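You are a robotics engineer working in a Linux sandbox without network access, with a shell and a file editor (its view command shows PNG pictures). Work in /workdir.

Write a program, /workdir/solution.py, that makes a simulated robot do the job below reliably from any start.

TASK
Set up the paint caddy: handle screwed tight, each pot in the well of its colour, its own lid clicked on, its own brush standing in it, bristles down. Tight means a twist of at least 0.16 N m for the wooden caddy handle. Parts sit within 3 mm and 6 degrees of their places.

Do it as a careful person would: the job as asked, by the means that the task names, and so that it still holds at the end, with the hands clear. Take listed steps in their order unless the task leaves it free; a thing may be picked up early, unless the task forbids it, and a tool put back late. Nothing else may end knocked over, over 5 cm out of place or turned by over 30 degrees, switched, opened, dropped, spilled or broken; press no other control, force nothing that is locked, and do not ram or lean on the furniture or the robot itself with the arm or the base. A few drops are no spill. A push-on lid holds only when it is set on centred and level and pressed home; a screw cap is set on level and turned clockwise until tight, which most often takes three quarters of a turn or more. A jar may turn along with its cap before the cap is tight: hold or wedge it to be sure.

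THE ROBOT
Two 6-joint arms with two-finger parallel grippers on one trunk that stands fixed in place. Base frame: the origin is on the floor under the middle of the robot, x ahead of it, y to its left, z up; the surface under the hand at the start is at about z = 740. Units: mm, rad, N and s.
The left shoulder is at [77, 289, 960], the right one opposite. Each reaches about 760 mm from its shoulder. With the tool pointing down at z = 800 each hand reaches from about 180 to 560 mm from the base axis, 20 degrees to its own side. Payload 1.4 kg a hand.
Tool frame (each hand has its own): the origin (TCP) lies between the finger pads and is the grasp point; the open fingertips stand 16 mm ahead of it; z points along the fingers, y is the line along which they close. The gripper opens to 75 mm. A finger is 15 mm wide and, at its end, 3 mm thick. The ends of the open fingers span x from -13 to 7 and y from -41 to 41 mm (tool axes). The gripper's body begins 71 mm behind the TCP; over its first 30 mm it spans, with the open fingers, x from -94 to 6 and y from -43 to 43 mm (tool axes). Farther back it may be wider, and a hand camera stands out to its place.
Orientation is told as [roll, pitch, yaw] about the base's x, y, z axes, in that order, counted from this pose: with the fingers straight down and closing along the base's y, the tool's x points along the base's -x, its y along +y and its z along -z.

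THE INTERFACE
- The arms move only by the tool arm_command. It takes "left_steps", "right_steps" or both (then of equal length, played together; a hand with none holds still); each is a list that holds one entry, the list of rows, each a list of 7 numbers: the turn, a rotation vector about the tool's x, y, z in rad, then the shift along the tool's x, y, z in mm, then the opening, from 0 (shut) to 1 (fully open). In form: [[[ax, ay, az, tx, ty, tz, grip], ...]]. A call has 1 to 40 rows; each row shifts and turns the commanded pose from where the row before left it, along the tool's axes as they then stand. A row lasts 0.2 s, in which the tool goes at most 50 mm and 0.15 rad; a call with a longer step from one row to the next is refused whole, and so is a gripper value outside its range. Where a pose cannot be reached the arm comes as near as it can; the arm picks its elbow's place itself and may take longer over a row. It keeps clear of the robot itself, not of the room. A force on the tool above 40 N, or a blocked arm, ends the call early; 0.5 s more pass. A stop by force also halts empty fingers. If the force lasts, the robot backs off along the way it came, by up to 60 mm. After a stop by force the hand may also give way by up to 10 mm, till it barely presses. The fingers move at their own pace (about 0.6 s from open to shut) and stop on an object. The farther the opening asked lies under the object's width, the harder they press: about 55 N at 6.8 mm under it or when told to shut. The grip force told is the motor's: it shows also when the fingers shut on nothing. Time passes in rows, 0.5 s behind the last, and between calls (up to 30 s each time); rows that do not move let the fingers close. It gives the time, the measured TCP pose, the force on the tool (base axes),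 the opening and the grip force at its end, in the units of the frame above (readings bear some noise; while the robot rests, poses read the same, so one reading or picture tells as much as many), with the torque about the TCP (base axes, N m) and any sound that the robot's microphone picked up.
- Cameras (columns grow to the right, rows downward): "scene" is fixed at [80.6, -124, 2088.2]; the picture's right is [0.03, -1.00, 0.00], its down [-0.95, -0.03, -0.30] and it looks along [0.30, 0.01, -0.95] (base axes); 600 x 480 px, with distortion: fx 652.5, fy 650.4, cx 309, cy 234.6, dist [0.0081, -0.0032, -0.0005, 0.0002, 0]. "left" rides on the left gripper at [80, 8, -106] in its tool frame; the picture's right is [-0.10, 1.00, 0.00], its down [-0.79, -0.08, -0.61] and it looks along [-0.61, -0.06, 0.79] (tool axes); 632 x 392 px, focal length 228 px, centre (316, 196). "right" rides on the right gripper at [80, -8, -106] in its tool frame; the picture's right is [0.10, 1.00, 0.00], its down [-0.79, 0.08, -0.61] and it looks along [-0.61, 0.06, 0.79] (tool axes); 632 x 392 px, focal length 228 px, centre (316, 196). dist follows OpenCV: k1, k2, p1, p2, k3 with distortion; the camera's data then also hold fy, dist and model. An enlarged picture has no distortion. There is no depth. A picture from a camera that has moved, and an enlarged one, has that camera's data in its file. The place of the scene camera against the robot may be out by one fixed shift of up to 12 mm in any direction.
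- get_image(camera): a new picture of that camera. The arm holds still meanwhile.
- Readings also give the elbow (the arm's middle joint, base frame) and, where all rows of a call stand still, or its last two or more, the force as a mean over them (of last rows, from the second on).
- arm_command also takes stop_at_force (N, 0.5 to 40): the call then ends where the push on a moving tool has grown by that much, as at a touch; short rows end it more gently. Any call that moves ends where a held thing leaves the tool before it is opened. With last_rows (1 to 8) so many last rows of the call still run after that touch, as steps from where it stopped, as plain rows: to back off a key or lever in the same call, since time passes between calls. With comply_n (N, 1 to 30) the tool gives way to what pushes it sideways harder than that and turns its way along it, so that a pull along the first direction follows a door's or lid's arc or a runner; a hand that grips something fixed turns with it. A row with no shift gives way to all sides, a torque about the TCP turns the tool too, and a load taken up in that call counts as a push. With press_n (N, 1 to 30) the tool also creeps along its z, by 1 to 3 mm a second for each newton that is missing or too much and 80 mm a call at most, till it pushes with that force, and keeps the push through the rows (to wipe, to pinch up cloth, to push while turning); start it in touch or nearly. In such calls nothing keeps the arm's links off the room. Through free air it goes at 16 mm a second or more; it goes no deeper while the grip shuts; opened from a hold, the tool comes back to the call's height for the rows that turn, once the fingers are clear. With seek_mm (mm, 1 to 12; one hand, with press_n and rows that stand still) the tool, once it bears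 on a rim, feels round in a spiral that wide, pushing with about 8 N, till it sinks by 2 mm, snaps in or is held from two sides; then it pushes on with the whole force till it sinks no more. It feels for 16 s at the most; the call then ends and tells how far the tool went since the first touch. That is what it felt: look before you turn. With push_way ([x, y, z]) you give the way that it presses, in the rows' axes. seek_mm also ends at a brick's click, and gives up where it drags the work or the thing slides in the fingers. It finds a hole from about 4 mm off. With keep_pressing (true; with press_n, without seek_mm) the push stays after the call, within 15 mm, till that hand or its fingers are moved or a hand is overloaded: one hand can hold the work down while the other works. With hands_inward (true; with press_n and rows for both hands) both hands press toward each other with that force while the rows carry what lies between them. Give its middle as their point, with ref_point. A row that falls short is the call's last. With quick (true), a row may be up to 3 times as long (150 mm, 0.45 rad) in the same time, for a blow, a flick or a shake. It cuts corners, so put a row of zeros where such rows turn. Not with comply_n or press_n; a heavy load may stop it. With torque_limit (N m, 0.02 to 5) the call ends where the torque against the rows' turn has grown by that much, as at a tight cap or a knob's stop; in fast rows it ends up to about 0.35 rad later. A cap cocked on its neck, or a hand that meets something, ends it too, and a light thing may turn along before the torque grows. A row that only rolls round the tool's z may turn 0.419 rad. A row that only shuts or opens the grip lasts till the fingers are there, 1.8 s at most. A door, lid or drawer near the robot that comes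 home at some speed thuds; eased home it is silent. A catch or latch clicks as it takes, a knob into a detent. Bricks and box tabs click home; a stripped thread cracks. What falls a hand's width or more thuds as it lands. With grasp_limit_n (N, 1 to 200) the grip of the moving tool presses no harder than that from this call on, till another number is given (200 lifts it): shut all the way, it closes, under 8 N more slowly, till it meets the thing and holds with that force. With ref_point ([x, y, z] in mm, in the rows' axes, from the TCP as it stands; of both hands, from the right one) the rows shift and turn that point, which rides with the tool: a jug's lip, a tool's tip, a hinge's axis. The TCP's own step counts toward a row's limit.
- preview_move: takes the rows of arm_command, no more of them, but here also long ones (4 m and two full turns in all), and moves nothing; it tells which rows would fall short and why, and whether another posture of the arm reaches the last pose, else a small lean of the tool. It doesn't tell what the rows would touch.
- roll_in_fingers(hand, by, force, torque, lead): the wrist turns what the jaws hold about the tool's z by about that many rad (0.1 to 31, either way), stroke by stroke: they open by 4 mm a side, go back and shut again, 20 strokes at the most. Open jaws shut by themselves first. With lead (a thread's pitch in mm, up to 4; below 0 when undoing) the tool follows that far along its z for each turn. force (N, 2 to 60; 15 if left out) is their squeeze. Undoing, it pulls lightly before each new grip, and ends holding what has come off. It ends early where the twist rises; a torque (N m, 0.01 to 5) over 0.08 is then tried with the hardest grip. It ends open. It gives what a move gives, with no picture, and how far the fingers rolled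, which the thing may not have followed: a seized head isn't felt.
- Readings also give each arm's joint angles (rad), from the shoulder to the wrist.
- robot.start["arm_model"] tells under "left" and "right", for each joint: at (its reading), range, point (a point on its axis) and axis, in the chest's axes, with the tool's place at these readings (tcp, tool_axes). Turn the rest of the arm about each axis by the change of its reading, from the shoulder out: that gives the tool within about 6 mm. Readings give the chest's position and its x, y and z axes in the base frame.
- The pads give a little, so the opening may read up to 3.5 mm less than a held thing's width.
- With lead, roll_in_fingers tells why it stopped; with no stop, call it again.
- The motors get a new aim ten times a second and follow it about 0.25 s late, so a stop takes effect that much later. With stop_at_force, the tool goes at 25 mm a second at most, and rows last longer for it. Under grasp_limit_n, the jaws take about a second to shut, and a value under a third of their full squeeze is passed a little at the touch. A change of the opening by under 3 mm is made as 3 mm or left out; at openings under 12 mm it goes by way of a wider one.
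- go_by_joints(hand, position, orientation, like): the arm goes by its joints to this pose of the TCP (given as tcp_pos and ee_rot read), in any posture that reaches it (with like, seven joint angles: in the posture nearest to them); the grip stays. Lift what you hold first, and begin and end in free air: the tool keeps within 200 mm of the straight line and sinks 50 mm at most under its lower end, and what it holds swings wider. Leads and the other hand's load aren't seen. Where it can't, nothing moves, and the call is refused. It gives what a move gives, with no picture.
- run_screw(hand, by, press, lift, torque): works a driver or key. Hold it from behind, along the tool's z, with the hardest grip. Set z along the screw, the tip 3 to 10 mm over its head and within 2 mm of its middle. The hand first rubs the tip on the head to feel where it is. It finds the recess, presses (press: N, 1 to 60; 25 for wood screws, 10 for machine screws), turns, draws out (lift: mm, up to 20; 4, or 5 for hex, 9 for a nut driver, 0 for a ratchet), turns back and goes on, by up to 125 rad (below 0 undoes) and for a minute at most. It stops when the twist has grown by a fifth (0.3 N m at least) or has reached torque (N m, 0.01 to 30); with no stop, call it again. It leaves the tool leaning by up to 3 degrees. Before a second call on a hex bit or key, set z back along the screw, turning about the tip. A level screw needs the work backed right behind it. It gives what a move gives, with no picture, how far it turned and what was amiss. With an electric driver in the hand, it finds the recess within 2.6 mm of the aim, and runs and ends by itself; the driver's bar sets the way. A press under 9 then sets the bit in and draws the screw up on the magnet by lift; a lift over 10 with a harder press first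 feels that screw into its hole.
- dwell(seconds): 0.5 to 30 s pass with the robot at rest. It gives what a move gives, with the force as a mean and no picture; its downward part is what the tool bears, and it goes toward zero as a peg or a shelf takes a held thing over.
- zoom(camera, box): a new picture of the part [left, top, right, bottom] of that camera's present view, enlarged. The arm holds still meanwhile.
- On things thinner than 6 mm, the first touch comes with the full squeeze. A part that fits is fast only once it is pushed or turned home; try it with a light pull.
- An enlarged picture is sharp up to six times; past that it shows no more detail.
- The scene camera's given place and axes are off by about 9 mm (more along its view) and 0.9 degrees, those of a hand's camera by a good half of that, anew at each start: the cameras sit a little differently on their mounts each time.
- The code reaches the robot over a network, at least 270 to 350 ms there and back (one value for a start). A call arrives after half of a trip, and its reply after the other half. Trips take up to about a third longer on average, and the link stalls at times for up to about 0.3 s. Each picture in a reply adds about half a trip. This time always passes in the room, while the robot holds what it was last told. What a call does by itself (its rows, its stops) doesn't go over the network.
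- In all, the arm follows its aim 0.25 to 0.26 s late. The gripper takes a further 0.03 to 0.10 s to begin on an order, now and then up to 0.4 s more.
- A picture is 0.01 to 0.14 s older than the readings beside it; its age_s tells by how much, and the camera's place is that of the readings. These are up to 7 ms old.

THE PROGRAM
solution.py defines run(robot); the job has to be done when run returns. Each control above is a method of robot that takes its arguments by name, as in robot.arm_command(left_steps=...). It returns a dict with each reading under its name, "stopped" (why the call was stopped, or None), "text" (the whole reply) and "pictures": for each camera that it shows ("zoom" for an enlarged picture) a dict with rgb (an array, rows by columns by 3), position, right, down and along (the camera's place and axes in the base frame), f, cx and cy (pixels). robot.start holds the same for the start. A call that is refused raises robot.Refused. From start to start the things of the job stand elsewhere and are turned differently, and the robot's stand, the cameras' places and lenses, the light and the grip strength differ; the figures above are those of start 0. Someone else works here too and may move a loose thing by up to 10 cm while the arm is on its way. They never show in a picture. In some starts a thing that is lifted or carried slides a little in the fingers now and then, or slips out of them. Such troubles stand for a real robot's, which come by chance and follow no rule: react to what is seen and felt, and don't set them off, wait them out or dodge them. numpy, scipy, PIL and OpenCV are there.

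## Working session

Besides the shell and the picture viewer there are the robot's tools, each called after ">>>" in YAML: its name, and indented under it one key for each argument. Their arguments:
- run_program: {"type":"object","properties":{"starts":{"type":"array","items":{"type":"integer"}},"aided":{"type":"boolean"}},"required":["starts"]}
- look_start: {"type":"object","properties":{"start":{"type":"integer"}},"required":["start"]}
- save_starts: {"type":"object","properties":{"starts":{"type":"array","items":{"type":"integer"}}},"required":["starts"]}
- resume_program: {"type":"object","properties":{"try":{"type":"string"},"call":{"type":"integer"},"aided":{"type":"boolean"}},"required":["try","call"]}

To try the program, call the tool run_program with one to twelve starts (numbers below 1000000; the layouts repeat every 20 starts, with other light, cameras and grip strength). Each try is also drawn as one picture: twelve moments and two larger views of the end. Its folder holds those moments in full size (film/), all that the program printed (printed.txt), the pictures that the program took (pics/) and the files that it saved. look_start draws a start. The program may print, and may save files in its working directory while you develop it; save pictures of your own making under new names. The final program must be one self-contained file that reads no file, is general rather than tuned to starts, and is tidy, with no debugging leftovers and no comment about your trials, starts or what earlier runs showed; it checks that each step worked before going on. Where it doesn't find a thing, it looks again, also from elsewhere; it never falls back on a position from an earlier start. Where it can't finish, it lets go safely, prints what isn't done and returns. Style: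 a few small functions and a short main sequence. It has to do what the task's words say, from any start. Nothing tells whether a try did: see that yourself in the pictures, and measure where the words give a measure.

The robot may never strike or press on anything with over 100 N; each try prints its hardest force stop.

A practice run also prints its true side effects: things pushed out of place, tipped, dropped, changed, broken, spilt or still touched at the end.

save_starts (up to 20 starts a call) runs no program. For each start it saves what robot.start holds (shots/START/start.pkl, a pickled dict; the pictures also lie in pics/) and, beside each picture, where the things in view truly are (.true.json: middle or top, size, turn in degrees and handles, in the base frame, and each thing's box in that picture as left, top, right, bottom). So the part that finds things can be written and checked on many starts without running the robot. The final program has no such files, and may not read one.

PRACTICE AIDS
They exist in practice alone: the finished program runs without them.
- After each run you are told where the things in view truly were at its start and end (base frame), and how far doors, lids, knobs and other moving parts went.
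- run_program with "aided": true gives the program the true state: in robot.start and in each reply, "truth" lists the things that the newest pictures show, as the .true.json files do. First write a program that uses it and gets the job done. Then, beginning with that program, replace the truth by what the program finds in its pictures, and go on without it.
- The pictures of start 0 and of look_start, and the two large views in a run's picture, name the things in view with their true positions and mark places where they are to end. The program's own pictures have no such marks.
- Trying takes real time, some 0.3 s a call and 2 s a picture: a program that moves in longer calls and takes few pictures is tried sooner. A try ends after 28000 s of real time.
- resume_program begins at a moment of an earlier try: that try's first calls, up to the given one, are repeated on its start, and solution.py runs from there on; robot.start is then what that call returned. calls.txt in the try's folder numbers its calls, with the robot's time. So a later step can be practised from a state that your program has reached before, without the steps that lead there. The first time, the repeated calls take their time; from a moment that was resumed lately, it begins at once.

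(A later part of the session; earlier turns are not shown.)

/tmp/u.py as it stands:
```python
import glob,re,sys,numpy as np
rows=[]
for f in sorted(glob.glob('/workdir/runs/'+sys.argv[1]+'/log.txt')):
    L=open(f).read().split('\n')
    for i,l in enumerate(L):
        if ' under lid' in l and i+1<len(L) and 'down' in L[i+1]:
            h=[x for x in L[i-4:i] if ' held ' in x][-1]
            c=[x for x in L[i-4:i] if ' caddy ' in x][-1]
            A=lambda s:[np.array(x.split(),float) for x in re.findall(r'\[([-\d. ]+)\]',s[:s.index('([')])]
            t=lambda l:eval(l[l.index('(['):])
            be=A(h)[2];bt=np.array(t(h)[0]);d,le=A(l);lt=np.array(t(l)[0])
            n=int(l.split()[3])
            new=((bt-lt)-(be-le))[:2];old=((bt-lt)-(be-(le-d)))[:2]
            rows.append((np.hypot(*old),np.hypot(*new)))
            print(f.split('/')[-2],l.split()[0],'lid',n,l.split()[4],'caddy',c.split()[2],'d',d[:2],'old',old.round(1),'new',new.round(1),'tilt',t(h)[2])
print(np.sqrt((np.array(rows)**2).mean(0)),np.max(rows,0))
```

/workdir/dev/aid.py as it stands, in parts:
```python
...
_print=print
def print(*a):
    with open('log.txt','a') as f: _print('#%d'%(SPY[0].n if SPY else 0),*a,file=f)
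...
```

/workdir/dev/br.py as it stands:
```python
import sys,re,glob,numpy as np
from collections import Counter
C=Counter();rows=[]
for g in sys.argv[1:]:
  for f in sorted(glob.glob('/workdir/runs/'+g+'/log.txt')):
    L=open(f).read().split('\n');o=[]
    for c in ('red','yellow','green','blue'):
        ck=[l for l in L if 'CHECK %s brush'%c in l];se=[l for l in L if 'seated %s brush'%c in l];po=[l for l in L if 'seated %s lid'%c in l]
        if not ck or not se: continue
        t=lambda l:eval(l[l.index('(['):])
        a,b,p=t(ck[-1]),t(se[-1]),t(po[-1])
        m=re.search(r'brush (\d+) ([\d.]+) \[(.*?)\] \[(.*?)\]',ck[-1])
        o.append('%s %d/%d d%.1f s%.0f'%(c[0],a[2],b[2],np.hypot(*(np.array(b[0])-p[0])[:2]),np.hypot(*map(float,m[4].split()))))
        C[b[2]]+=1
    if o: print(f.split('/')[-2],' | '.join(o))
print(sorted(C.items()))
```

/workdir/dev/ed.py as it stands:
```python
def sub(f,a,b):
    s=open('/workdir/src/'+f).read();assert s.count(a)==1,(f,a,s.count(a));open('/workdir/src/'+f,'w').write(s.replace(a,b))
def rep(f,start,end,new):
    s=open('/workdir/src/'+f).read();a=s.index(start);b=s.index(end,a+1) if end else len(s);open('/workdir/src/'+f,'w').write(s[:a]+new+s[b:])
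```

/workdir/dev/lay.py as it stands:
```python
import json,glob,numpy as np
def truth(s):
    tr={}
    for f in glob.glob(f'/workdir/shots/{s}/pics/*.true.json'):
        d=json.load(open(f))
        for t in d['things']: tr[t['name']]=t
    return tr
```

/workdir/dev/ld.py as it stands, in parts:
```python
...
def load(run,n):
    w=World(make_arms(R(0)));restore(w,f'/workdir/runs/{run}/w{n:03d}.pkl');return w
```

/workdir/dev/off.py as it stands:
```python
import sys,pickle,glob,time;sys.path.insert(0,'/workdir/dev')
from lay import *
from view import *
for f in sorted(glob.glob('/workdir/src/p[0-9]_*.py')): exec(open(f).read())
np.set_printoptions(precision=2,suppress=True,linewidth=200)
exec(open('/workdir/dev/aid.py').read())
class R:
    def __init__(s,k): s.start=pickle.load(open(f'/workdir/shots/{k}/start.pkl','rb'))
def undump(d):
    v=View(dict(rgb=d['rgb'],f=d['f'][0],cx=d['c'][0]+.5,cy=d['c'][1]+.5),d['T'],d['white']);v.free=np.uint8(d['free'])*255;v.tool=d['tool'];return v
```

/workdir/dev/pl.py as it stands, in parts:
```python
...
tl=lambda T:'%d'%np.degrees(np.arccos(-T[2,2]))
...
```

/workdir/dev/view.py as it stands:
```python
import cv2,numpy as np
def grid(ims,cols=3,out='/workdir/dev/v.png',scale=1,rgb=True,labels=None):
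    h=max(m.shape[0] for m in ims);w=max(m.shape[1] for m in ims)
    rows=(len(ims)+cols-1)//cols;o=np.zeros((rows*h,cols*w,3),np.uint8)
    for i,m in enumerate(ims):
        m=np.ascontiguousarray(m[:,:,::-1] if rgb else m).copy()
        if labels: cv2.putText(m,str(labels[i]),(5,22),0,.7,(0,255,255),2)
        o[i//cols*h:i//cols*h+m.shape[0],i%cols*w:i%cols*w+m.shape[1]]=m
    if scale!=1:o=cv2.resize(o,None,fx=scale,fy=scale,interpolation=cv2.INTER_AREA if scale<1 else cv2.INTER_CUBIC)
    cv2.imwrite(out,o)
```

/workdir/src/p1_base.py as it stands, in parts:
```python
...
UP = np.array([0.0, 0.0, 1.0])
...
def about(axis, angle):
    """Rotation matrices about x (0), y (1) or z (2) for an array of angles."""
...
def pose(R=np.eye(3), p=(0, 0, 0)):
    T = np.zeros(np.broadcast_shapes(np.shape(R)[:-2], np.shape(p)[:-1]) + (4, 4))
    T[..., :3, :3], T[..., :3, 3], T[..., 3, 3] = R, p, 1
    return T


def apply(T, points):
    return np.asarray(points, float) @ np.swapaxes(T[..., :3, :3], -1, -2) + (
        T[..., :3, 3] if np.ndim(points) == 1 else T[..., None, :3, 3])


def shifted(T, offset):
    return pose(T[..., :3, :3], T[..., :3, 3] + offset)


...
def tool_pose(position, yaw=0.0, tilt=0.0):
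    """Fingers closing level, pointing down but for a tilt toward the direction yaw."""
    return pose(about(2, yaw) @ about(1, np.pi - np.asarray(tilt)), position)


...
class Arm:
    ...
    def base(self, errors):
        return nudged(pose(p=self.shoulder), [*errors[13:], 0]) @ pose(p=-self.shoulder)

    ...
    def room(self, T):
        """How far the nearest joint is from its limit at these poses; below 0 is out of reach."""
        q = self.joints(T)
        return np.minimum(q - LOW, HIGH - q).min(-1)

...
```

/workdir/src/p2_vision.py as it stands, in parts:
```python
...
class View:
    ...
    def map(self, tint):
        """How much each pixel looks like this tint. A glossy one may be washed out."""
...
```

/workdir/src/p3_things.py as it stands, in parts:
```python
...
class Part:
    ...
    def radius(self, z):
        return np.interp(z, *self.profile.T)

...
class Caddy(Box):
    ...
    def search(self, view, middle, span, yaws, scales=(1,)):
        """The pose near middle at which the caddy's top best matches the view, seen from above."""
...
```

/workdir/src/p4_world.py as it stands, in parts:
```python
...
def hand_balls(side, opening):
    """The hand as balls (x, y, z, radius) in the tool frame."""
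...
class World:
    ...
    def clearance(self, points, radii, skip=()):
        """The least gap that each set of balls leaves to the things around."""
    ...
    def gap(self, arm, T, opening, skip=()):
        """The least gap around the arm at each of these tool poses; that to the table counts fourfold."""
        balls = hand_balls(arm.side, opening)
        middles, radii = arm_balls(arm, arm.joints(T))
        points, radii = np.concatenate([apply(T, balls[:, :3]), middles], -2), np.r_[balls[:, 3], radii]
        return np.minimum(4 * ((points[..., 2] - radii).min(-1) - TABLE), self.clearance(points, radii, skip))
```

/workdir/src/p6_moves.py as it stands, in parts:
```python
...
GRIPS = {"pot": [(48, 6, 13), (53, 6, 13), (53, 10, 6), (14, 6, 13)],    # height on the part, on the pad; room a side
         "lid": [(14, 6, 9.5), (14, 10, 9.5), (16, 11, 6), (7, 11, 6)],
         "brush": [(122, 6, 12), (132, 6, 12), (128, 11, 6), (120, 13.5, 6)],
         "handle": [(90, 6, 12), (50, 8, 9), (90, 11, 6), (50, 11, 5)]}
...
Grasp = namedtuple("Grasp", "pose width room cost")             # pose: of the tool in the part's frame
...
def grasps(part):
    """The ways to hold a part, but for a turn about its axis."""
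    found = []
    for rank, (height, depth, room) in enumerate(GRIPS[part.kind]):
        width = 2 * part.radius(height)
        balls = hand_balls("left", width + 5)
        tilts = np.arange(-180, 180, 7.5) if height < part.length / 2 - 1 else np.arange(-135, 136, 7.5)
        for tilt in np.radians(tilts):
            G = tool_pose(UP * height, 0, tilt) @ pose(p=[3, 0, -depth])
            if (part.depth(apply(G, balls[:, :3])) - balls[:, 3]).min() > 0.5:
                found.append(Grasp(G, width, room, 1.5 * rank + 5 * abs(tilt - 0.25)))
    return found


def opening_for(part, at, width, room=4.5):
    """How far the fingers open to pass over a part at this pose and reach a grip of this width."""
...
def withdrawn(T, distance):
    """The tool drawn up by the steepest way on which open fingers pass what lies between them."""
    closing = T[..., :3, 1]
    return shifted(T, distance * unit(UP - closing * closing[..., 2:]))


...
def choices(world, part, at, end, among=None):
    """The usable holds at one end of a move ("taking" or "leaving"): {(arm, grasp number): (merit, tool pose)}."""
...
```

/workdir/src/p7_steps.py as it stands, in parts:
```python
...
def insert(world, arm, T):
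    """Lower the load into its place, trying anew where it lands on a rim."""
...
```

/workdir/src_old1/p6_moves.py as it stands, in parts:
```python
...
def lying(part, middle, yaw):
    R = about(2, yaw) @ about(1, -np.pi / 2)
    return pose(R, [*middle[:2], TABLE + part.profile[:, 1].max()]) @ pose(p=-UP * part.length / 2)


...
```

>>> run_program:
  starts: [157,158,159,160,161,162,163,164,165,166]
  aided: true

```text
start 157: the program ran to its end; ended at 1643 s after 770 calls; force stops 0; side effects: none; picture: runs/050_start157/film.png
truly, at the start (base frame, mm): paint caddy middle [482.0, 53.0, 764.0], turned -97.0 degrees; red paint pot middle [314.0, 218.0, 771.0], turned -5.0 degrees; red chubby brush middle [532.0, -223.0, 822.0], turned -96.0 degrees; yellow paint pot middle [575.0, 305.0, 771.0], turned 96.0 degrees; yellow chubby brush middle [527.0, -268.0, 822.0], turned -96.0 degrees; green paint pot middle [631.0, 79.0, 771.0], turned 150.0 degrees; green chubby brush middle [523.0, -314.0, 822.0], turned -96.0 degrees; blue paint pot middle [471.0, 333.0, 771.0], turned -34.0 degrees; blue chubby brush middle [536.0, -177.0, 822.0], turned -96.0 degrees; wooden caddy handle middle [319.0, -280.0, 757.0], turned -83.0 degrees; red funnel lid middle [315.0, -3.0, 751.0], turned 123.0 degrees; yellow funnel lid middle [358.0, 329.0, 751.0], turned 32.0 degrees; green funnel lid middle [406.0, -229.0, 751.0], turned 162.0 degrees; blue funnel lid middle [350.0, -103.0, 751.0], turned -133.0 degrees; brush block middle [530.0, -245.0, 764.0], turned -96.0 degrees
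truly, at the end (base frame, mm): paint caddy middle [483.0, 51.0, 764.0], turned -97.0 degrees; red paint pot middle [506.0, 185.0, 779.0], turned 1.0 degrees; red chubby brush middle [507.0, 185.0, 826.0], turned -36.0 degrees; yellow paint pot middle [497.0, 112.0, 779.0], turned 17.0 degrees; yellow chubby brush middle [498.0, 112.0, 827.0], turned -43.0 degrees; green paint pot middle [481.0, -12.0, 779.0], turned -117.0 degrees; green chubby brush middle [481.0, -13.0, 827.0], turned -60.0 degrees; blue paint pot middle [472.0, -86.0, 779.0], turned -107.0 degrees; blue chubby brush middle [473.0, -87.0, 826.0], turned -84.0 degrees; wooden caddy handle middle [489.0, 50.0, 827.0], turned -117.0 degrees; red funnel lid middle [506.0, 185.0, 811.0], turned 158.0 degrees; yellow funnel lid middle [497.0, 112.0, 811.0], turned -66.0 degrees; green funnel lid middle [481.0, -12.0, 811.0], turned -139.0 degrees; blue funnel lid middle [472.0, -86.0, 811.0], turned -141.0 degrees
Setback: a part slipped from the fingers
Not done: []

start 158: the program ran to its end; ended at 1595 s after 749 calls; force stops 0; side effects: none; picture: runs/050_start158/film.png
truly, at the start (base frame, mm): paint caddy middle [471.0, 99.0, 764.0], turned 91.0 degrees; red paint pot middle [429.0, 539.0, 771.0], turned -52.0 degrees; red chubby brush middle [513.0, -183.0, 822.0], turned -74.0 degrees; yellow paint pot middle [246.0, 167.0, 771.0], turned 78.0 degrees; yellow chubby brush middle [526.0, -227.0, 822.0], turned -74.0 degrees; green paint pot middle [554.0, 393.0, 771.0], turned -154.0 degrees; green chubby brush middle [539.0, -271.0, 822.0], turned -74.0 degrees; blue paint pot middle [430.0, 350.0, 771.0], turned -131.0 degrees; blue chubby brush middle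 [501.0, -138.0, 822.0], turned -74.0 degrees; wooden caddy handle middle [355.0, 82.0, 757.0], turned -118.0 degrees; red funnel lid middle [323.0, 287.0, 751.0], turned 125.0 degrees; yellow funnel lid middle [228.0, 312.0, 751.0], turned 71.0 degrees; green funnel lid middle [318.0, -117.0, 751.0], turned 172.0 degrees; blue funnel lid middle [573.0, 226.0, 751.0], turned 95.0 degrees; brush block middle [520.0, -205.0, 764.0], turned -74.0 degrees
truly, at the end (base frame, mm): paint caddy middle [471.0, 98.0, 764.0], turned 91.0 degrees; red paint pot middle [466.0, -40.0, 779.0], turned -129.0 degrees; red chubby brush middle [465.0, -40.0, 826.0], turned 4.0 degrees; yellow paint pot middle [466.0, 36.0, 779.0], turned -6.0 degrees; yellow chubby brush middle [465.0, 36.0, 826.0], turned 0.0 degrees; green paint pot middle [464.0, 159.0, 779.0], turned -23.0 degrees; green chubby brush middle [465.0, 159.0, 826.0], turned -45.0 degrees; blue paint pot middle [463.0, 235.0, 779.0], turned -128.0 degrees; blue chubby brush middle [462.0, 235.0, 827.0], turned -32.0 degrees; wooden caddy handle middle [465.0, 98.0, 827.0], turned -179.0 degrees; red funnel lid middle [466.0, -40.0, 811.0], turned 115.0 degrees; yellow funnel lid middle [466.0, 36.0, 811.0], turned -11.0 degrees; green funnel lid middle [464.0, 159.0, 811.0], turned 154.0 degrees; blue funnel lid middle [463.0, 235.0, 811.0], turned 111.0 degrees
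Setback: the blue pot is not where it was
Not done: []

start 159: the program ran to its end; ended at 1598 s after 743 calls; force stops 0; side effects: none; picture: runs/050_start159/film.png
truly, at the start (base frame, mm): paint caddy middle [478.0, 46.0, 764.0], turned -104.0 degrees; red paint pot middle [389.0, 327.0, 771.0], turned 141.0 degrees; red chubby brush middle [488.0, -260.0, 822.0], turned -84.0 degrees; yellow paint pot middle [597.0, 394.0, 771.0], turned -5.0 degrees; yellow chubby brush middle [492.0, -306.0, 822.0], turned -84.0 degrees; green paint pot middle [366.0, 417.0, 771.0], turned -70.0 degrees; green chubby brush middle [497.0, -352.0, 822.0], turned -84.0 degrees; blue paint pot middle [249.0, 148.0, 771.0], turned 83.0 degrees; blue chubby brush middle [483.0, -214.0, 822.0], turned -84.0 degrees; wooden caddy handle middle [307.0, -193.0, 757.0], turned -6.0 degrees; red funnel lid middle [254.0, -93.0, 751.0], turned 111.0 degrees; yellow funnel lid middle [335.0, 38.0, 751.0], turned 116.0 degrees; green funnel lid middle [304.0, -297.0, 751.0], turned 136.0 degrees; blue funnel lid middle [256.0, 265.0, 751.0], turned -32.0 degrees; brush block middle [490.0, -283.0, 764.0], turned -84.0 degrees
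truly, at the end (base frame, mm): paint caddy middle [478.0, 46.0, 764.0], turned -104.0 degrees; red paint pot middle [517.0, 177.0, 779.0], turned 119.0 degrees; red chubby brush middle [518.0, 178.0, 826.0], turned -57.0 degrees; yellow paint pot middle [499.0, 104.0, 779.0], turned -105.0 degrees; yellow chubby brush middle [499.0, 103.0, 826.0], turned -3.0 degrees; green paint pot middle [467.0, -15.0, 779.0], turned 131.0 degrees; green chubby brush middle [466.0, -15.0, 826.0], turned -46.0 degrees; blue paint pot middle [448.0, -88.0, 779.0], turned 21.0 degrees; blue chubby brush middle [448.0, -88.0, 827.0], turned -69.0 degrees; wooden caddy handle middle [483.0, 45.0, 827.0], turned 166.0 degrees; red funnel lid middle [517.0, 177.0, 811.0], turned -177.0 degrees; yellow funnel lid middle [499.0, 104.0, 811.0], turned 64.0 degrees; green funnel lid middle [467.0, -15.0, 811.0], turned 162.0 degrees; blue funnel lid middle [448.0, -88.0, 811.0], turned 9.0 degrees; brush block middle [490.0, -283.0, 764.0], turned -84.0 degrees
Not done: []

start 160: the program ran to its end; ended at 1532 s after 731 calls; force stops 0; side effects: none; picture: runs/050_start160/film.png
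truly, at the start (base frame, mm): paint caddy middle [535.0, -65.0, 764.0], turned -91.0 degrees; red paint pot middle [466.0, 194.0, 771.0], turned 69.0 degrees; red chubby brush middle [428.0, -357.0, 822.0], turned -58.0 degrees; yellow paint pot middle [611.0, 162.0, 771.0], turned 90.0 degrees; yellow chubby brush middle [453.0, -396.0, 822.0], turned -58.0 degrees; green paint pot middle [498.0, 281.0, 771.0], turned -71.0 degrees; green chubby brush middle [478.0, -434.0, 822.0], turned -58.0 degrees; blue paint pot middle [375.0, 276.0, 771.0], turned 108.0 degrees; blue chubby brush middle [404.0, -318.0, 822.0], turned -58.0 degrees; wooden caddy handle middle [394.0, 52.0, 757.0], turned -2.0 degrees; red funnel lid middle [668.0, -171.0, 751.0], turned 99.0 degrees; yellow funnel lid middle [348.0, 163.0, 751.0], turned 162.0 degrees; green funnel lid middle [327.0, -100.0, 751.0], turned -168.0 degrees; blue funnel lid middle [635.0, 14.0, 751.0], turned -88.0 degrees; brush block middle [441.0, -376.0, 764.0], turned -58.0 degrees
truly, at the end (base frame, mm): paint caddy middle [529.0, -64.0, 764.0], turned -91.0 degrees; red paint pot middle [538.0, 73.0, 779.0], turned 52.0 degrees; red chubby brush middle [538.0, 72.0, 827.0], turned -53.0 degrees; yellow paint pot middle [535.0, -2.0, 779.0], turned 39.0 degrees; yellow chubby brush middle [537.0, -2.0, 827.0], turned -23.0 degrees; green paint pot middle [534.0, -126.0, 779.0], turned -47.0 degrees; green chubby brush middle [533.0, -127.0, 826.0], turned -22.0 degrees; blue paint pot middle [532.0, -201.0, 779.0], turned 71.0 degrees; blue chubby brush middle [532.0, -201.0, 826.0], turned -40.0 degrees; wooden caddy handle middle [535.0, -64.0, 827.0], turned 83.0 degrees; red funnel lid middle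 [538.0, 73.0, 811.0], turned 92.0 degrees; yellow funnel lid middle [535.0, -2.0, 811.0], turned 137.0 degrees; green funnel lid middle [534.0, -126.0, 811.0], turned -138.0 degrees; blue funnel lid middle [532.0, -201.0, 811.0], turned -140.0 degrees; brush block middle [441.0, -376.0, 764.0], turned -58.0 degrees
Not done: []

start 161: the program ran to its end; ended at 1726 s after 803 calls; force stops 0; side effects: none; picture: runs/050_start161/film.png
truly, at the start (base frame, mm): paint caddy middle [441.0, 6.0, 764.0], turned -89.0 degrees; red paint pot middle [553.0, 100.0, 771.0], turned -47.0 degrees; red chubby brush middle [403.0, -336.0, 822.0], turned -58.0 degrees; yellow paint pot middle [648.0, 276.0, 771.0], turned -115.0 degrees; yellow chubby brush middle [428.0, -375.0, 822.0], turned -58.0 degrees; green paint pot middle [587.0, -15.0, 771.0], turned -4.0 degrees; green chubby brush middle [453.0, -413.0, 822.0], turned -58.0 degrees; blue paint pot middle [486.0, 324.0, 771.0], turned -165.0 degrees; blue chubby brush middle [379.0, -297.0, 822.0], turned -58.0 degrees; wooden caddy handle middle [570.0, -130.0, 757.0], turned 40.0 degrees; red funnel lid middle [301.0, -74.0, 751.0], turned -91.0 degrees; yellow funnel lid middle [321.0, 132.0, 751.0], turned 152.0 degrees; green funnel lid middle [545.0, -286.0, 751.0], turned -156.0 degrees; blue funnel lid middle [317.0, 19.0, 751.0], turned -53.0 degrees; brush block middle [416.0, -355.0, 764.0], turned -58.0 degrees
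truly, at the end (base frame, mm): paint caddy middle [441.0, 4.0, 764.0], turned -89.0 degrees; red paint pot middle [445.0, 140.0, 779.0], turned -49.0 degrees; red chubby brush middle [445.0, 140.0, 826.0], turned -27.0 degrees; yellow paint pot middle [446.0, 65.0, 779.0], turned 174.0 degrees; yellow chubby brush middle [445.0, 65.0, 826.0], turned 9.0 degrees; green paint pot middle [448.0, -59.0, 779.0], turned 31.0 degrees; green chubby brush middle [448.0, -60.0, 826.0], turned -10.0 degrees; blue paint pot middle [450.0, -134.0, 779.0], turned 129.0 degrees; blue chubby brush middle [450.0, -134.0, 827.0], turned -34.0 degrees; wooden caddy handle middle [447.0, 4.0, 827.0], turned 138.0 degrees; red funnel lid middle [445.0, 140.0, 811.0], turned -56.0 degrees; yellow funnel lid middle [446.0, 65.0, 811.0], turned 98.0 degrees; green funnel lid middle [448.0, -59.0, 811.0], turned -73.0 degrees; blue funnel lid middle [450.0, -134.0, 811.0], turned -84.0 degrees; brush block middle [416.0, -355.0, 764.0], turned -58.0 degrees
Not done: []

start 162: the program ran to its end; ended at 1613 s after 752 calls; force stops 0; side effects: none; picture: runs/050_start162/film.png
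truly, at the start (base frame, mm): paint caddy middle [472.0, 36.0, 764.0], turned -92.0 degrees; red paint pot middle [529.0, 261.0, 771.0], turned -19.0 degrees; red chubby brush middle [433.0, -251.0, 822.0], turned -78.0 degrees; yellow paint pot middle [520.0, 428.0, 771.0], turned 75.0 degrees; yellow chubby brush middle [442.0, -296.0, 822.0], turned -78.0 degrees; green paint pot middle [653.0, 279.0, 771.0], turned -166.0 degrees; green chubby brush middle [452.0, -341.0, 822.0], turned -78.0 degrees; blue paint pot middle [612.0, 116.0, 771.0], turned 43.0 degrees; blue chubby brush middle [423.0, -206.0, 822.0], turned -78.0 degrees; wooden caddy handle middle [273.0, 174.0, 757.0], turned -115.0 degrees; red funnel lid middle [331.0, -96.0, 751.0], turned -93.0 degrees; yellow funnel lid middle [435.0, 362.0, 751.0], turned 174.0 degrees; green funnel lid middle [365.0, 170.0, 751.0], turned 73.0 degrees; blue funnel lid middle [598.0, -60.0, 751.0], turned 64.0 degrees; brush block middle [437.0, -273.0, 764.0], turned -78.0 degrees
truly, at the end (base frame, mm): paint caddy middle [474.0, 31.0, 764.0], turned -92.0 degrees; red paint pot middle [485.0, 167.0, 779.0], turned 6.0 degrees; red chubby brush middle [486.0, 167.0, 826.0], turned -39.0 degrees; yellow paint pot middle [483.0, 93.0, 779.0], turned 109.0 degrees; yellow chubby brush middle [483.0, 91.0, 826.0], turned 10.0 degrees; green paint pot middle [478.0, -32.0, 779.0], turned -139.0 degrees; green chubby brush middle [478.0, -32.0, 826.0], turned -38.0 degrees; blue paint pot middle [475.0, -107.0, 779.0], turned -6.0 degrees; blue chubby brush middle [475.0, -108.0, 827.0], turned -70.0 degrees; wooden caddy handle middle [480.0, 31.0, 827.0], turned -162.0 degrees; red funnel lid middle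 [485.0, 167.0, 811.0], turned -77.0 degrees; yellow funnel lid middle [483.0, 93.0, 811.0], turned 82.0 degrees; green funnel lid middle [478.0, -32.0, 811.0], turned 70.0 degrees; blue funnel lid middle [475.0, -107.0, 811.0], turned 46.0 degrees; brush block middle [437.0, -273.0, 764.0], turned -78.0 degrees
Setback: the red pot is not where it was
Not done: []

start 163: the program ran to its end; ended at 1496 s after 722 calls; force stops 0; side effects: none; picture: runs/050_start163/film.png
truly, at the start (base frame, mm): paint caddy middle [493.0, 29.0, 764.0], turned -87.0 degrees; red paint pot middle [330.0, 402.0, 771.0], turned 50.0 degrees; red chubby brush middle [532.0, -258.0, 822.0], turned -69.0 degrees; yellow paint pot middle [579.0, 453.0, 771.0], turned -60.0 degrees; yellow chubby brush middle [549.0, -301.0, 822.0], turned -69.0 degrees; green paint pot middle [277.0, 184.0, 771.0], turned 11.0 degrees; green chubby brush middle [565.0, -344.0, 822.0], turned -69.0 degrees; blue paint pot middle [586.0, 273.0, 771.0], turned 176.0 degrees; blue chubby brush middle [516.0, -215.0, 822.0], turned -69.0 degrees; wooden caddy handle middle [638.0, -109.0, 757.0], turned -54.0 degrees; red funnel lid middle [309.0, -100.0, 751.0], turned 134.0 degrees; yellow funnel lid middle [473.0, 262.0, 751.0], turned 53.0 degrees; green funnel lid middle [425.0, -205.0, 751.0], turned 43.0 degrees; blue funnel lid middle [371.0, 135.0, 751.0], turned -137.0 degrees; brush block middle [541.0, -280.0, 764.0], turned -69.0 degrees
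truly, at the end (base frame, mm): paint caddy middle [483.0, 31.0, 764.0], turned -87.0 degrees; red paint pot middle [481.0, 167.0, 779.0], turned 12.0 degrees; red chubby brush middle [482.0, 167.0, 826.0], turned -35.0 degrees; yellow paint pot middle [487.0, 93.0, 779.0], turned -141.0 degrees; yellow chubby brush middle [486.0, 92.0, 826.0], turned -29.0 degrees; green paint pot middle [493.0, -32.0, 779.0], turned 16.0 degrees; green chubby brush middle [493.0, -33.0, 826.0], turned -36.0 degrees; blue paint pot middle [497.0, -106.0, 779.0], turned 126.0 degrees; blue chubby brush middle [496.0, -107.0, 826.0], turned -53.0 degrees; wooden caddy handle middle [489.0, 31.0, 827.0], turned 5.0 degrees; red funnel lid middle [481.0, 167.0, 811.0], turned 174.0 degrees; yellow funnel lid middle [487.0, 93.0, 811.0], turned 43.0 degrees; green funnel lid middle [493.0, -32.0, 811.0], turned 89.0 degrees; blue funnel lid middle [497.0, -106.0, 811.0], turned -164.0 degrees
Not done: []

start 164: the program ran to its end; ended at 2286 s after 1055 calls; force stops 0; side effects: none; picture: runs/050_start164/film.png
truly, at the start (base frame, mm): paint caddy middle [480.0, 0.0, 764.0], turned -90.0 degrees; red paint pot middle [506.0, 296.0, 771.0], turned 59.0 degrees; red chubby brush middle [456.0, -319.0, 822.0], turned -88.0 degrees; yellow paint pot middle [269.0, 166.0, 771.0], turned -125.0 degrees; yellow chubby brush middle [458.0, -365.0, 822.0], turned -88.0 degrees; green paint pot middle [395.0, 453.0, 771.0], turned -49.0 degrees; green chubby brush middle [460.0, -411.0, 822.0], turned -88.0 degrees; blue paint pot middle [334.0, 256.0, 771.0], turned 93.0 degrees; blue chubby brush middle [455.0, -274.0, 822.0], turned -88.0 degrees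; wooden caddy handle middle [592.0, 13.0, 757.0], turned -20.0 degrees; red funnel lid middle [409.0, 268.0, 751.0], turned 169.0 degrees; yellow funnel lid middle [612.0, 154.0, 751.0], turned 147.0 degrees; green funnel lid middle [354.0, -277.0, 751.0], turned -140.0 degrees; blue funnel lid middle [363.0, 126.0, 751.0], turned -127.0 degrees; brush block middle [457.0, -342.0, 764.0], turned -88.0 degrees
truly, at the end (base frame, mm): paint caddy middle [481.0, -3.0, 764.0], turned -90.0 degrees; red paint pot middle [487.0, 133.0, 779.0], turned 39.0 degrees; red chubby brush middle [488.0, 133.0, 826.0], turned -46.0 degrees; yellow paint pot middle [487.0, 58.0, 779.0], turned -120.0 degrees; yellow chubby brush middle [486.0, 58.0, 827.0], turned -21.0 degrees; green paint pot middle [487.0, -65.0, 779.0], turned -20.0 degrees; green chubby brush middle [724.0, -339.0, 747.0], turned 121.0 degrees; blue paint pot middle [486.0, -139.0, 779.0], turned 51.0 degrees; blue chubby brush middle [455.0, -273.0, 822.0], turned -88.0 degrees; wooden caddy handle middle [487.0, -3.0, 827.0], turned 5.0 degrees; red funnel lid middle [487.0, 133.0, 811.0], turned 150.0 degrees; yellow funnel lid middle [487.0, 58.0, 811.0], turned 116.0 degrees; green funnel lid middle [487.0, -65.0, 811.0], turned -62.0 degrees; blue funnel lid middle [486.0, -139.0, 811.0], turned -175.0 degrees; brush block middle [458.0, -342.0, 764.0], turned -88.0 degrees
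Setback: a part slipped from the fingers
Setback: there is no way to move the green brush
Setback: there is no way to move the green brush
Setback: there is no way to move the green brush
Setback: there is no way to move the green brush
Setback: there is no way to move the green brush
Setback: there is no way to move the green brush
Setback: there is no way to move the green brush
Setback: there is no way to move the green brush
Setback: there is no way to move the green brush
Setback: there is no way to move the green brush
Not done: ['green brush', 'blue brush']

start 165: the program ran to its end; ended at 1633 s after 779 calls; force stops 0; side effects: none; picture: runs/050_start165/film.png
truly, at the start (base frame, mm): paint caddy middle [471.0, 58.0, 764.0], turned 91.0 degrees; red paint pot middle [268.0, 303.0, 771.0], turned -165.0 degrees; red chubby brush middle [545.0, -282.0, 822.0], turned -83.0 degrees; yellow paint pot middle [597.0, 525.0, 771.0], turned -129.0 degrees; yellow chubby brush middle [551.0, -328.0, 822.0], turned -83.0 degrees; green paint pot middle [541.0, 395.0, 771.0], turned 57.0 degrees; green chubby brush middle [556.0, -373.0, 822.0], turned -83.0 degrees; blue paint pot middle [360.0, 160.0, 771.0], turned 112.0 degrees; blue chubby brush middle [539.0, -236.0, 822.0], turned -83.0 degrees; wooden caddy handle middle [342.0, -117.0, 757.0], turned -107.0 degrees; red funnel lid middle [633.0, -154.0, 751.0], turned 1.0 degrees; yellow funnel lid middle [425.0, 289.0, 751.0], turned 175.0 degrees; green funnel lid middle [435.0, -255.0, 751.0], turned -9.0 degrees; blue funnel lid middle [624.0, 167.0, 751.0], turned 104.0 degrees; brush block middle [548.0, -305.0, 764.0], turned -83.0 degrees
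truly, at the end (base frame, mm): paint caddy middle [471.0, 56.0, 764.0], turned 91.0 degrees; red paint pot middle [469.0, -81.0, 779.0], turned 80.0 degrees; red chubby brush middle [469.0, -81.0, 826.0], turned -56.0 degrees; yellow paint pot middle [467.0, -6.0, 779.0], turned -141.0 degrees; yellow chubby brush middle [466.0, -7.0, 827.0], turned -3.0 degrees; green paint pot middle [464.0, 118.0, 779.0], turned -6.0 degrees; green chubby brush middle [464.0, 119.0, 826.0], turned -51.0 degrees; blue paint pot middle [462.0, 193.0, 779.0], turned 72.0 degrees; blue chubby brush middle [463.0, 193.0, 826.0], turned -57.0 degrees; wooden caddy handle middle [465.0, 56.0, 827.0], turned -78.0 degrees; red funnel lid middle [469.0, -81.0, 811.0], turned 25.0 degrees; yellow funnel lid middle [467.0, -6.0, 811.0], turned 170.0 degrees; green funnel lid middle [464.0, 118.0, 811.0], turned -2.0 degrees; blue funnel lid middle [462.0, 193.0, 811.0], turned 118.0 degrees
Setback: the brown handle is not where it was
Not done: []

start 166: the program ran to its end; ended at 1662 s after 787 calls; force stops 0; side effects: none; picture: runs/050_start166/film.png
truly, at the start (base frame, mm): paint caddy middle [667.0, -200.0, 764.0], turned 93.0 degrees; red paint pot middle [392.0, 344.0, 771.0], turned 156.0 degrees; red chubby brush middle [455.0, -326.0, 822.0], turned -89.0 degrees; yellow paint pot middle [571.0, 241.0, 771.0], turned 22.0 degrees; yellow chubby brush middle [456.0, -372.0, 822.0], turned -89.0 degrees; green paint pot middle [608.0, 334.0, 771.0], turned -9.0 degrees; green chubby brush middle [457.0, -418.0, 822.0], turned -89.0 degrees; blue paint pot middle [543.0, 19.0, 771.0], turned 149.0 degrees; blue chubby brush middle [455.0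, -280.0, 822.0], turned -89.0 degrees; wooden caddy handle middle [329.0, -241.0, 757.0], turned 123.0 degrees; red funnel lid middle [674.0, 129.0, 751.0], turned 85.0 degrees; yellow funnel lid middle [501.0, -84.0, 751.0], turned 98.0 degrees; green funnel lid middle [544.0, -178.0, 751.0], turned -41.0 degrees; blue funnel lid middle [380.0, 32.0, 751.0], turned 8.0 degrees; brush block middle [456.0, -349.0, 764.0], turned -89.0 degrees
truly, at the end (base frame, mm): paint caddy middle [652.0, -203.0, 764.0], turned 94.0 degrees; red paint pot middle [654.0, -340.0, 779.0], turned 42.0 degrees; red chubby brush middle [653.0, -340.0, 827.0], turned -97.0 degrees; yellow paint pot middle [650.0, -265.0, 779.0], turned -17.0 degrees; yellow chubby brush middle [650.0, -266.0, 826.0], turned -55.0 degrees; green paint pot middle [643.0, -142.0, 779.0], turned 175.0 degrees; green chubby brush middle [643.0, -143.0, 826.0], turned -54.0 degrees; blue paint pot middle [638.0, -68.0, 779.0], turned 117.0 degrees; blue chubby brush middle [639.0, -68.0, 827.0], turned -72.0 degrees; wooden caddy handle middle [646.0, -204.0, 827.0], turned -120.0 degrees; red funnel lid middle [654.0, -340.0, 811.0], turned 4.0 degrees; yellow funnel lid middle [650.0, -265.0, 811.0], turned 118.0 degrees; green funnel lid middle [643.0, -142.0, 811.0], turned -78.0 degrees; blue funnel lid middle [638.0, -68.0, 811.0], turned -25.0 degrees; brush block middle [456.0, -348.0, 764.0], turned -89.0 degrees
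Not done: []
```

```bash
cd /workdir; n=$(grep -n "=====.*green brush" runs/050_start164/log.txt | head -1 | cut -d: -f1); tail -n +$n runs/050_start164/log.txt | grep -v "seated " | head -24 | cut -c1-200; ls runs/050_start164/*.pkl | xargs -n1 basename | tr '\n' ' '; cat dev/pl.py; cat dev/ld.py; python3 dev/br.py '050*'; grep -c straighten runs/050*/log.txt | tr '\n' ' '; python3 /tmp/u.py '050*' | tail -1
```

```text
#600 ===== green brush right tilt 23.0 stop None 
#603 see green brush 119 0.99 [0.8 1.1 1. ] [ 458.  -414.8  823.3] ([460.0, -411.0, 822.0], -88.0, 0)
#605 see green brush 118 0.99 [-0.7 -0.4  0.3] [ 457.  -415.1  823.6] ([460.0, -411.0, 822.0], -88.0, 0)
#607 at [-0.1  0.6  1. ] [ 0.2 -0.1  0.9]
#608 width 14.0
#610 held green brush 78 1.0 [ 1.5 -0.3  2.1] [-0.3 -0.4] [ 457.1 -415.6  884.8] 1.7 ([460.0, -412.0, 884.0], -87.0, 1)
#611    STOPPED stopped in row 8 (right hand): the held thing left the tool; the commanded pose is now the measured one
#611 Setback: a part slipped from the fingers
#657   found brush block [ 455.9 -347.5  788. ] 1.0 ([458.0, -342.0, 764.0], -88.0, 0) 452 0.93 
#657 locate green brush [(0.21, 118, 0.2), (0.17, 100, 0.17), (0.14, 25, 0.07)]
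#657   found blue brush [ 453.3 -278.1  822.2] 1.0 ([455.0, -273.0, 822.0], -88.0, 0) 502 0.93 
#657 locate green brush [(0.21, 118, 0.2), (0.17, 100, 0.17), (0.14, 25, 0.07)]
#657   found green brush [ 722.4 -343.3  747.3] -0.01 ([724.0, -339.0, 747.0], 121.0, 89) 549 0.93 thorough
#657 Setback: there is no way to move the green brush
#702   found brush block [ 456.5 -347.2  788. ] 1.0 ([458.0, -342.0, 764.0], -88.0, 0) 496 0.91 
#702 locate green brush [(0.21, 120, 0.2), (0.18, 49, 0.13), (0.17, 92, 0.17), (0.16, 36, 0.1), (0.16, 49, 0.13)]
#702   found blue brush [ 452.7 -277.5  822.2] 1.0 ([455.0, -273.0, 822.0], -88.0, 0) 517 0.97 
#702 locate green brush [(0.21, 120, 0.2), (0.18, 49, 0.13), (0.17, 92, 0.17), (0.16, 36, 0.1), (0.16, 49, 0.13)]
#702   found green brush [ 723.1 -344.8  747.3] 0.0 ([724.0, -339.0, 747.0], 121.0, 89) 527 0.89 thorough
#702 Setback: there is no way to move the green brush
#746   found brush block [ 456.1 -346.5  788. ] 1.0 ([458.0, -342.0, 764.0], -88.0, 0) 424 0.92 
#746 locate green brush [(0.22, 122, 0.21), (0.17, 107, 0.18)]
#746   found blue brush [ 453.1 -277.9  822.2] 1.0 ([455.0, -273.0, 822.0], -88.0, 0) 549 0.96 
#746 locate green brush [(0.22, 122, 0.21), (0.17, 107, 0.18)]
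views098.pkl views1011.pkl views1055.pkl views657.pkl views702.pkl views746.pkl views790.pkl views834.pkl views878.pkl views922.pkl views967.pkl w098.pkl w1011.pkl w1055.pkl w116.pkl w341.pkl w365.pkl w389.pkl w413.pkl w440.pkl w470.pkl w497.pkl w524.pkl w552.pkl w576.pkl w600.pkl w611.pkl w657.pkl w702.pkl w746.pkl w790.pkl w834.pkl w878.pkl w922.pkl w967.pkl exec(open('/workdir/dev/off.py').read())
tl=lambda T:'%d'%np.degrees(np.arccos(-T[2,2]))
def make(s,seed):
    w=World(make_arms(R(s)));from_truth(w,truth(s));rng=np.random.default_rng(seed)
    if seed:
        d=np.r_[rng.normal(0,4,2),0]
        for t in w.things(): t.pose=shifted(t.pose,d+np.r_[rng.normal(0,1,2),0])
        for a in w.arms: a.errors=rng.normal(0,1,18)*np.r_[[.002,.006,.006,.025,.025,.03],[2]*3,[0]*3,.1,[0,0,2],[.003,.015]]
    return w
if __name__=='__main__':
  for s in map(int,sys.argv[3:]):
   for seed in eval(sys.argv[2]):
    w=make(s,seed);o=[];t0=time.time()
    far=np.min([norm(np.array([w.caddy.place(p)[:2,3] for p in w.pots])-[60,300*k],axis=1) for k in (1,-1)],0).max()
    def do(m):
        o.append(m.part.tint[0]+m.part.kind[0].upper()+m.arm.side[0]+tl(m.take)+('' if m.stop is None else '^' if upright(m.stop) else '_')+'!'*w.bold)
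        if m.part in w.seated: w.seated.remove(m.part)
        if m.stop is None: w.seated.append(m.part);m.part.pose=w.caddy.place(m.part)
        else: m.part.pose=m.stop
    carry_out=lambda w,m:do(m)
    w.parts=w.parts[:int(sys.argv[1])]
    try: bring_forward(w);assemble(w)
    except Trouble as e: o.append('FAIL '+str(e))
    _print(s,seed,round(far),*o,round(time.time()-t0,1),flush=True)
exec(open('/workdir/dev/pl.py').read().split("if __name__")[0])
import traceback,signal
def load(run,n):
    w=World(make_arms(R(0)));restore(w,f'/workdir/runs/{run}/w{n:03d}.pkl');return w
050_start157 r 0/0 d1.0 s0 | y 1/1 d1.0 s1 | g 1/1 d1.0 s0 | b 0/0 d1.4 s0
050_start158 r 0/0 d1.0 s0 | y 0/0 d1.0 s1 | g 0/0 d1.0 s1 | b 0/0 d1.0 s1
050_start159 r 0/0 d1.4 s0 | y 0/0 d1.0 s2 | g 0/0 d1.0 s0 | b 1/1 d0.0 s0
050_start160 r 2/1 d1.0 s0 | y 3/3 d2.0 s1 | g 0/0 d1.4 s1 | b 0/0 d0.0 s0
050_start161 r 0/0 d0.0 s1 | y 0/0 d1.0 s1 | g 0/0 d1.0 s0 | b 1/1 d0.0 s1
050_start162 r 0/0 d1.0 s0 | y 0/0 d2.0 s2 | g 0/0 d0.0 s0 | b 1/1 d1.0 s0
050_start163 r 0/0 d1.0 s1 | y 0/0 d1.4 s1 | g 0/0 d1.0 s1 | b 0/0 d1.4 s1
050_start164 r 0/0 d1.0 s1 | y 1/1 d1.0 s1
050_start165 r 0/0 d0.0 s0 | y 1/1 d1.4 s1 | g 0/0 d1.0 s1 | b 0/0 d1.0 s1
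050_start166 r 1/0 d1.0 s1 | y 0/0 d1.0 s1 | g 0/0 d1.0 s1 | b 1/1 d1.0 s1
[(0, 28), (1, 9), (3, 1)]
runs/050_start157/log.txt:0 runs/050_start158/log.txt:0 runs/050_start159/log.txt:0 runs/050_start160/log.txt:0 runs/050_start161/log.txt:1 runs/050_start162/log.txt:0 runs/050_start163/log.txt:0 runs/050_start164/log.txt:0 runs/050_start165/log.txt:0 runs/050_start166/log.txt:0 [1.32774046 1.26126503] [3.39411255 2.86356421]
```

```bash
cd /workdir; ls runs/050_start164/film | tail -4; python3 -c "
from PIL import Image
im=Image.open('runs/050_start164/film.png');print(im.size);w,h=im.size
im.crop((0,int(h*0.55),w,h)).resize((1300,int(1300*h*0.45/w))).save('dev/v.png')"
```

```text
08_1239s.png
09_1529s.png
10_1902s.png
11_2286s.png
(1280, 1000)
```

View /workdir/dev/v.png

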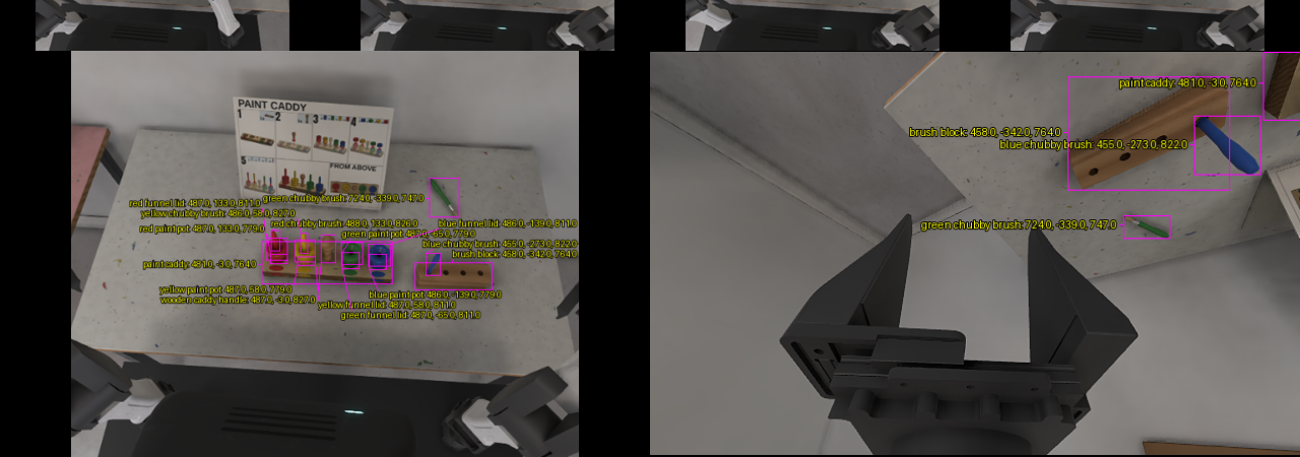

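```bash
cd /workdir; cat dev/off.py; cat > /tmp/t.py <<'EOF'
exec(open('/workdir/dev/ld.py').read())
w=load('050_start164',702);b=w.brushes[2];w.bold=True
print(b.pose[:3,3],apply(b.pose,UP*148))
for gr in ([(122,6,12),(132,6,12),(128,11,6),(120,13.5,6)],[(100,11,6)],[(75,11,6)],[(50,11,6)]):
    GRIPS['brush']=gr
    arm=w.arms[1]
    reach=sum((arm.room(b.pose@pose(about(2,np.radians(np.arange(0,360,6))))@g.pose)>0).any() for g in grasps(b))
    c=choices(w,b,b.pose,'taking')
    _print(gr,len(grasps(b)),'reach',reach,'ok',len(c),sorted((round(m),tl(T)) for m,T in c.values())[-5:])
EOF
python3 /tmp/t.py
```

```text
import sys,pickle,glob,time;sys.path.insert(0,'/workdir/dev')
from lay import *
from view import *
for f in sorted(glob.glob('/workdir/src/p[0-9]_*.py')): exec(open(f).read())
np.set_printoptions(precision=2,suppress=True,linewidth=200)
exec(open('/workdir/dev/aid.py').read())
class R:
    def __init__(s,k): s.start=pickle.load(open(f'/workdir/shots/{k}/start.pkl','rb'))
def undump(d):
    v=View(dict(rgb=d['rgb'],f=d['f'][0],cx=d['c'][0]+.5,cy=d['c'][1]+.5),d['T'],d['white']);v.free=np.uint8(d['free'])*255;v.tool=d['tool'];return v
[ 658.4 -381.3  747.2] [ 787.3 -308.5  747.4]
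[(122, 6, 12), (132, 6, 12), (128, 11, 6), (120, 13.5, 6)] 141 reach 23 ok 0 []
[(100, 11, 6)] 36 reach 8 ok 0 []
[(75, 11, 6)] 28 reach 11 ok 0 []
[(50, 11, 6)] 39 reach 24 ok 0 []
```

```bash
cd /workdir; cat > /tmp/t.py <<'EOF'
exec(open('/workdir/dev/ld.py').read())
w=load('050_start164',702);b=w.brushes[2];w.bold=True
for gr in ([(120,13.5,6)],[(100,13.5,6)],[(75,13.5,6)],[(50,13.5,6)],[(30,13.5,6)]):
    GRIPS['brush']=gr
    arm=w.arms[1];o=[]
    for g in grasps(b):
        T=b.pose@pose(about(2,np.radians(np.arange(0,360,6))))@g.pose
        room=np.min([arm.room(s) for s in (T,withdrawn(T,60),shifted(T,UP*60))],0)
        for t,r in zip(T[room>0],room[room>0]):
            balls=hand_balls('right',24);P=apply(t,balls[:,:3])
            o.append((round(w.gap(arm,t,24,[b])),round((P[:,2]-balls[:,3]).min()-740),round(w.clearance(P,balls[:,3],[b])),tl(t),round(r,2),round(np.degrees(np.arcsin(t[2,1]))),round((t@arm.eye)[2,3])))
    _print(gr,[tuple(map(float,x)) for x in sorted(o)[-4:]])
EOF
python3 /tmp/t.py
```

```text
[(120, 13.5, 6)] [(-42.0, -10.0, 5.0, 58.0, 0.4, -42.0, 773.0), (-40.0, -10.0, -14.0, 53.0, 0.13, -42.0, 787.0), (-40.0, -10.0, 11.0, 55.0, 0.32, -36.0, 775.0), (-36.0, -9.0, 16.0, 52.0, 0.2, -30.0, 776.0)]
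[(100, 13.5, 6)] [(-37.0, -9.0, 33.0, 52.0, 0.43, -30.0, 776.0), (-34.0, -8.0, 25.0, 46.0, 0.12, -30.0, 792.0), (-33.0, -8.0, 32.0, 49.0, 0.3, -24.0, 777.0), (-28.0, -7.0, 32.0, 47.0, 0.11, -18.0, 778.0)]
[(75, 13.5, 6)] [(-28.0, -7.0, 53.0, 47.0, 0.42, -18.0, 778.0), (-26.0, -6.0, 53.0, 41.0, 0.06, -18.0, 795.0), (-23.0, -6.0, 53.0, 46.0, 0.26, -12.0, 778.0), (-18.0, -4.0, 52.0, 45.0, 0.0, -6.0, 778.0)]
[(50, 13.5, 6)] [(-23.0, -6.0, 53.0, 46.0, 0.5, -12.0, 778.0), (-21.0, -5.0, 55.0, 39.0, 0.2, -12.0, 796.0), (-18.0, -4.0, 54.0, 45.0, 0.35, -6.0, 778.0), (-12.0, -3.0, 56.0, 45.0, 0.14, 0.0, 777.0)]
[(30, 13.5, 6)] [(-18.0, -4.0, 36.0, 45.0, 0.52, -6.0, 778.0), (-18.0, -4.0, 39.0, 45.0, 0.04, 6.0, 777.0), (-15.0, -4.0, 40.0, 38.0, 0.22, -6.0, 796.0), (-12.0, -3.0, 38.0, 45.0, 0.36, 0.0, 777.0)]
```

```bash
cd /workdir; cat > /tmp/f.py <<'EOF'
import glob,re,numpy as np,collections
O=collections.defaultdict(list);seen=set();nr=0
for f in sorted(glob.glob('/workdir/runs/0[2-5]*/log.txt')):
    L=open(f).read().split('\n');cur=None;pend=None
    for l in L:
        m=re.search(r'===== (\w+ \w+) (left|right)',l)
        if m: cur=m[1]
        if 'Setback: a part slipped' in l: pend=cur
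        if pend and 'found '+pend in l and '([' in l:
            t=eval(l[l.index('(['):l.rindex(')')+1]);k=(pend,*t[0])
            if k not in seen: O[pend.split()[1]].append('%d,%d,%d/%d'%(*t[0],t[2]));seen.add(k)
            pend=None
for k,v in O.items(): print(k,len(v),' '.join(v))
EOF
python3 /tmp/f.py
```

```text
handle 9 335,17,757/88 350,18,795/0 312,17,757/88 340,-44,757/88 333,18,795/0 343,2,795/0 309,102,757/88 606,-202,757/88 356,96,795/0
brush 2 670,-256,823/1 724,-339,747/89
lid 12 306,-177,751/180 389,-240,751/0 393,-383,751/0 266,285,751/0 378,360,751/0 344,14,767/97 432,88,751/0 340,-82,751/0 340,16,751/0 318,-100,751/0 337,11,751/0 281,326,751/180
pot 4 370,418,771/0 474,281,771/0 477,316,771/0 359,156,771/0
```

```bash
cd /workdir; cat > /tmp/c.py <<'EOF'
exec(open('/workdir/dev/ld.py').read())
w=load('050_start164',702);b=w.brushes[2];w.bold=True;base=list(w.spots)
for x in (600,640,680,720,760):
    o=[]
    for y in (-520,-340,-200):
        n=0
        for yaw in np.radians(np.arange(0,360,20)):
            b.pose=lying(b,(x,y),yaw);w.spots=base[:-8][:0]+[s for s in base if s[0]<700]+[np.array([x,y])]
            n+=bool(choices(w,b,b.pose,'taking',[(w.arms[1],k) for k in range(len(grasps(b)))]))
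        o.append(n)
    _print(x,o,flush=True)
EOF
python3 /tmp/c.py; cat > /tmp/e.py <<'EOF'
import sys;sys.path.insert(0,'/workdir/dev')
from ed import *
sub('p6_moves.py','''    return found


def opening_for''','''    if part.kind == "brush":                    # one that lies far off is reached with the fingers' corners alone
        for (height, square), slant in product(((50, 90), (130, -90)), np.arange(22.5, 60, 7.5)):
            G = tool_pose(UP * height, 0, np.radians(square + slant)) @ pose(p=[-3, 0, -12.5])
            found.append(Grasp(G, 2 * part.radius(height), 6, 20))
    return found


def opening_for''')
EOF
python3 /tmp/e.py; python3 /tmp/c.py
```

```text
600 [8, 12, 11]
640 [2, 7, 4]
680 [0, 1, 0]
720 [0, 0, 0]
760 [0, 0, 0]
600 [14, 17, 15]
640 [11, 13, 9]
680 [8, 10, 6]
720 [4, 8, 7]
760 [0, 3, 2]
```

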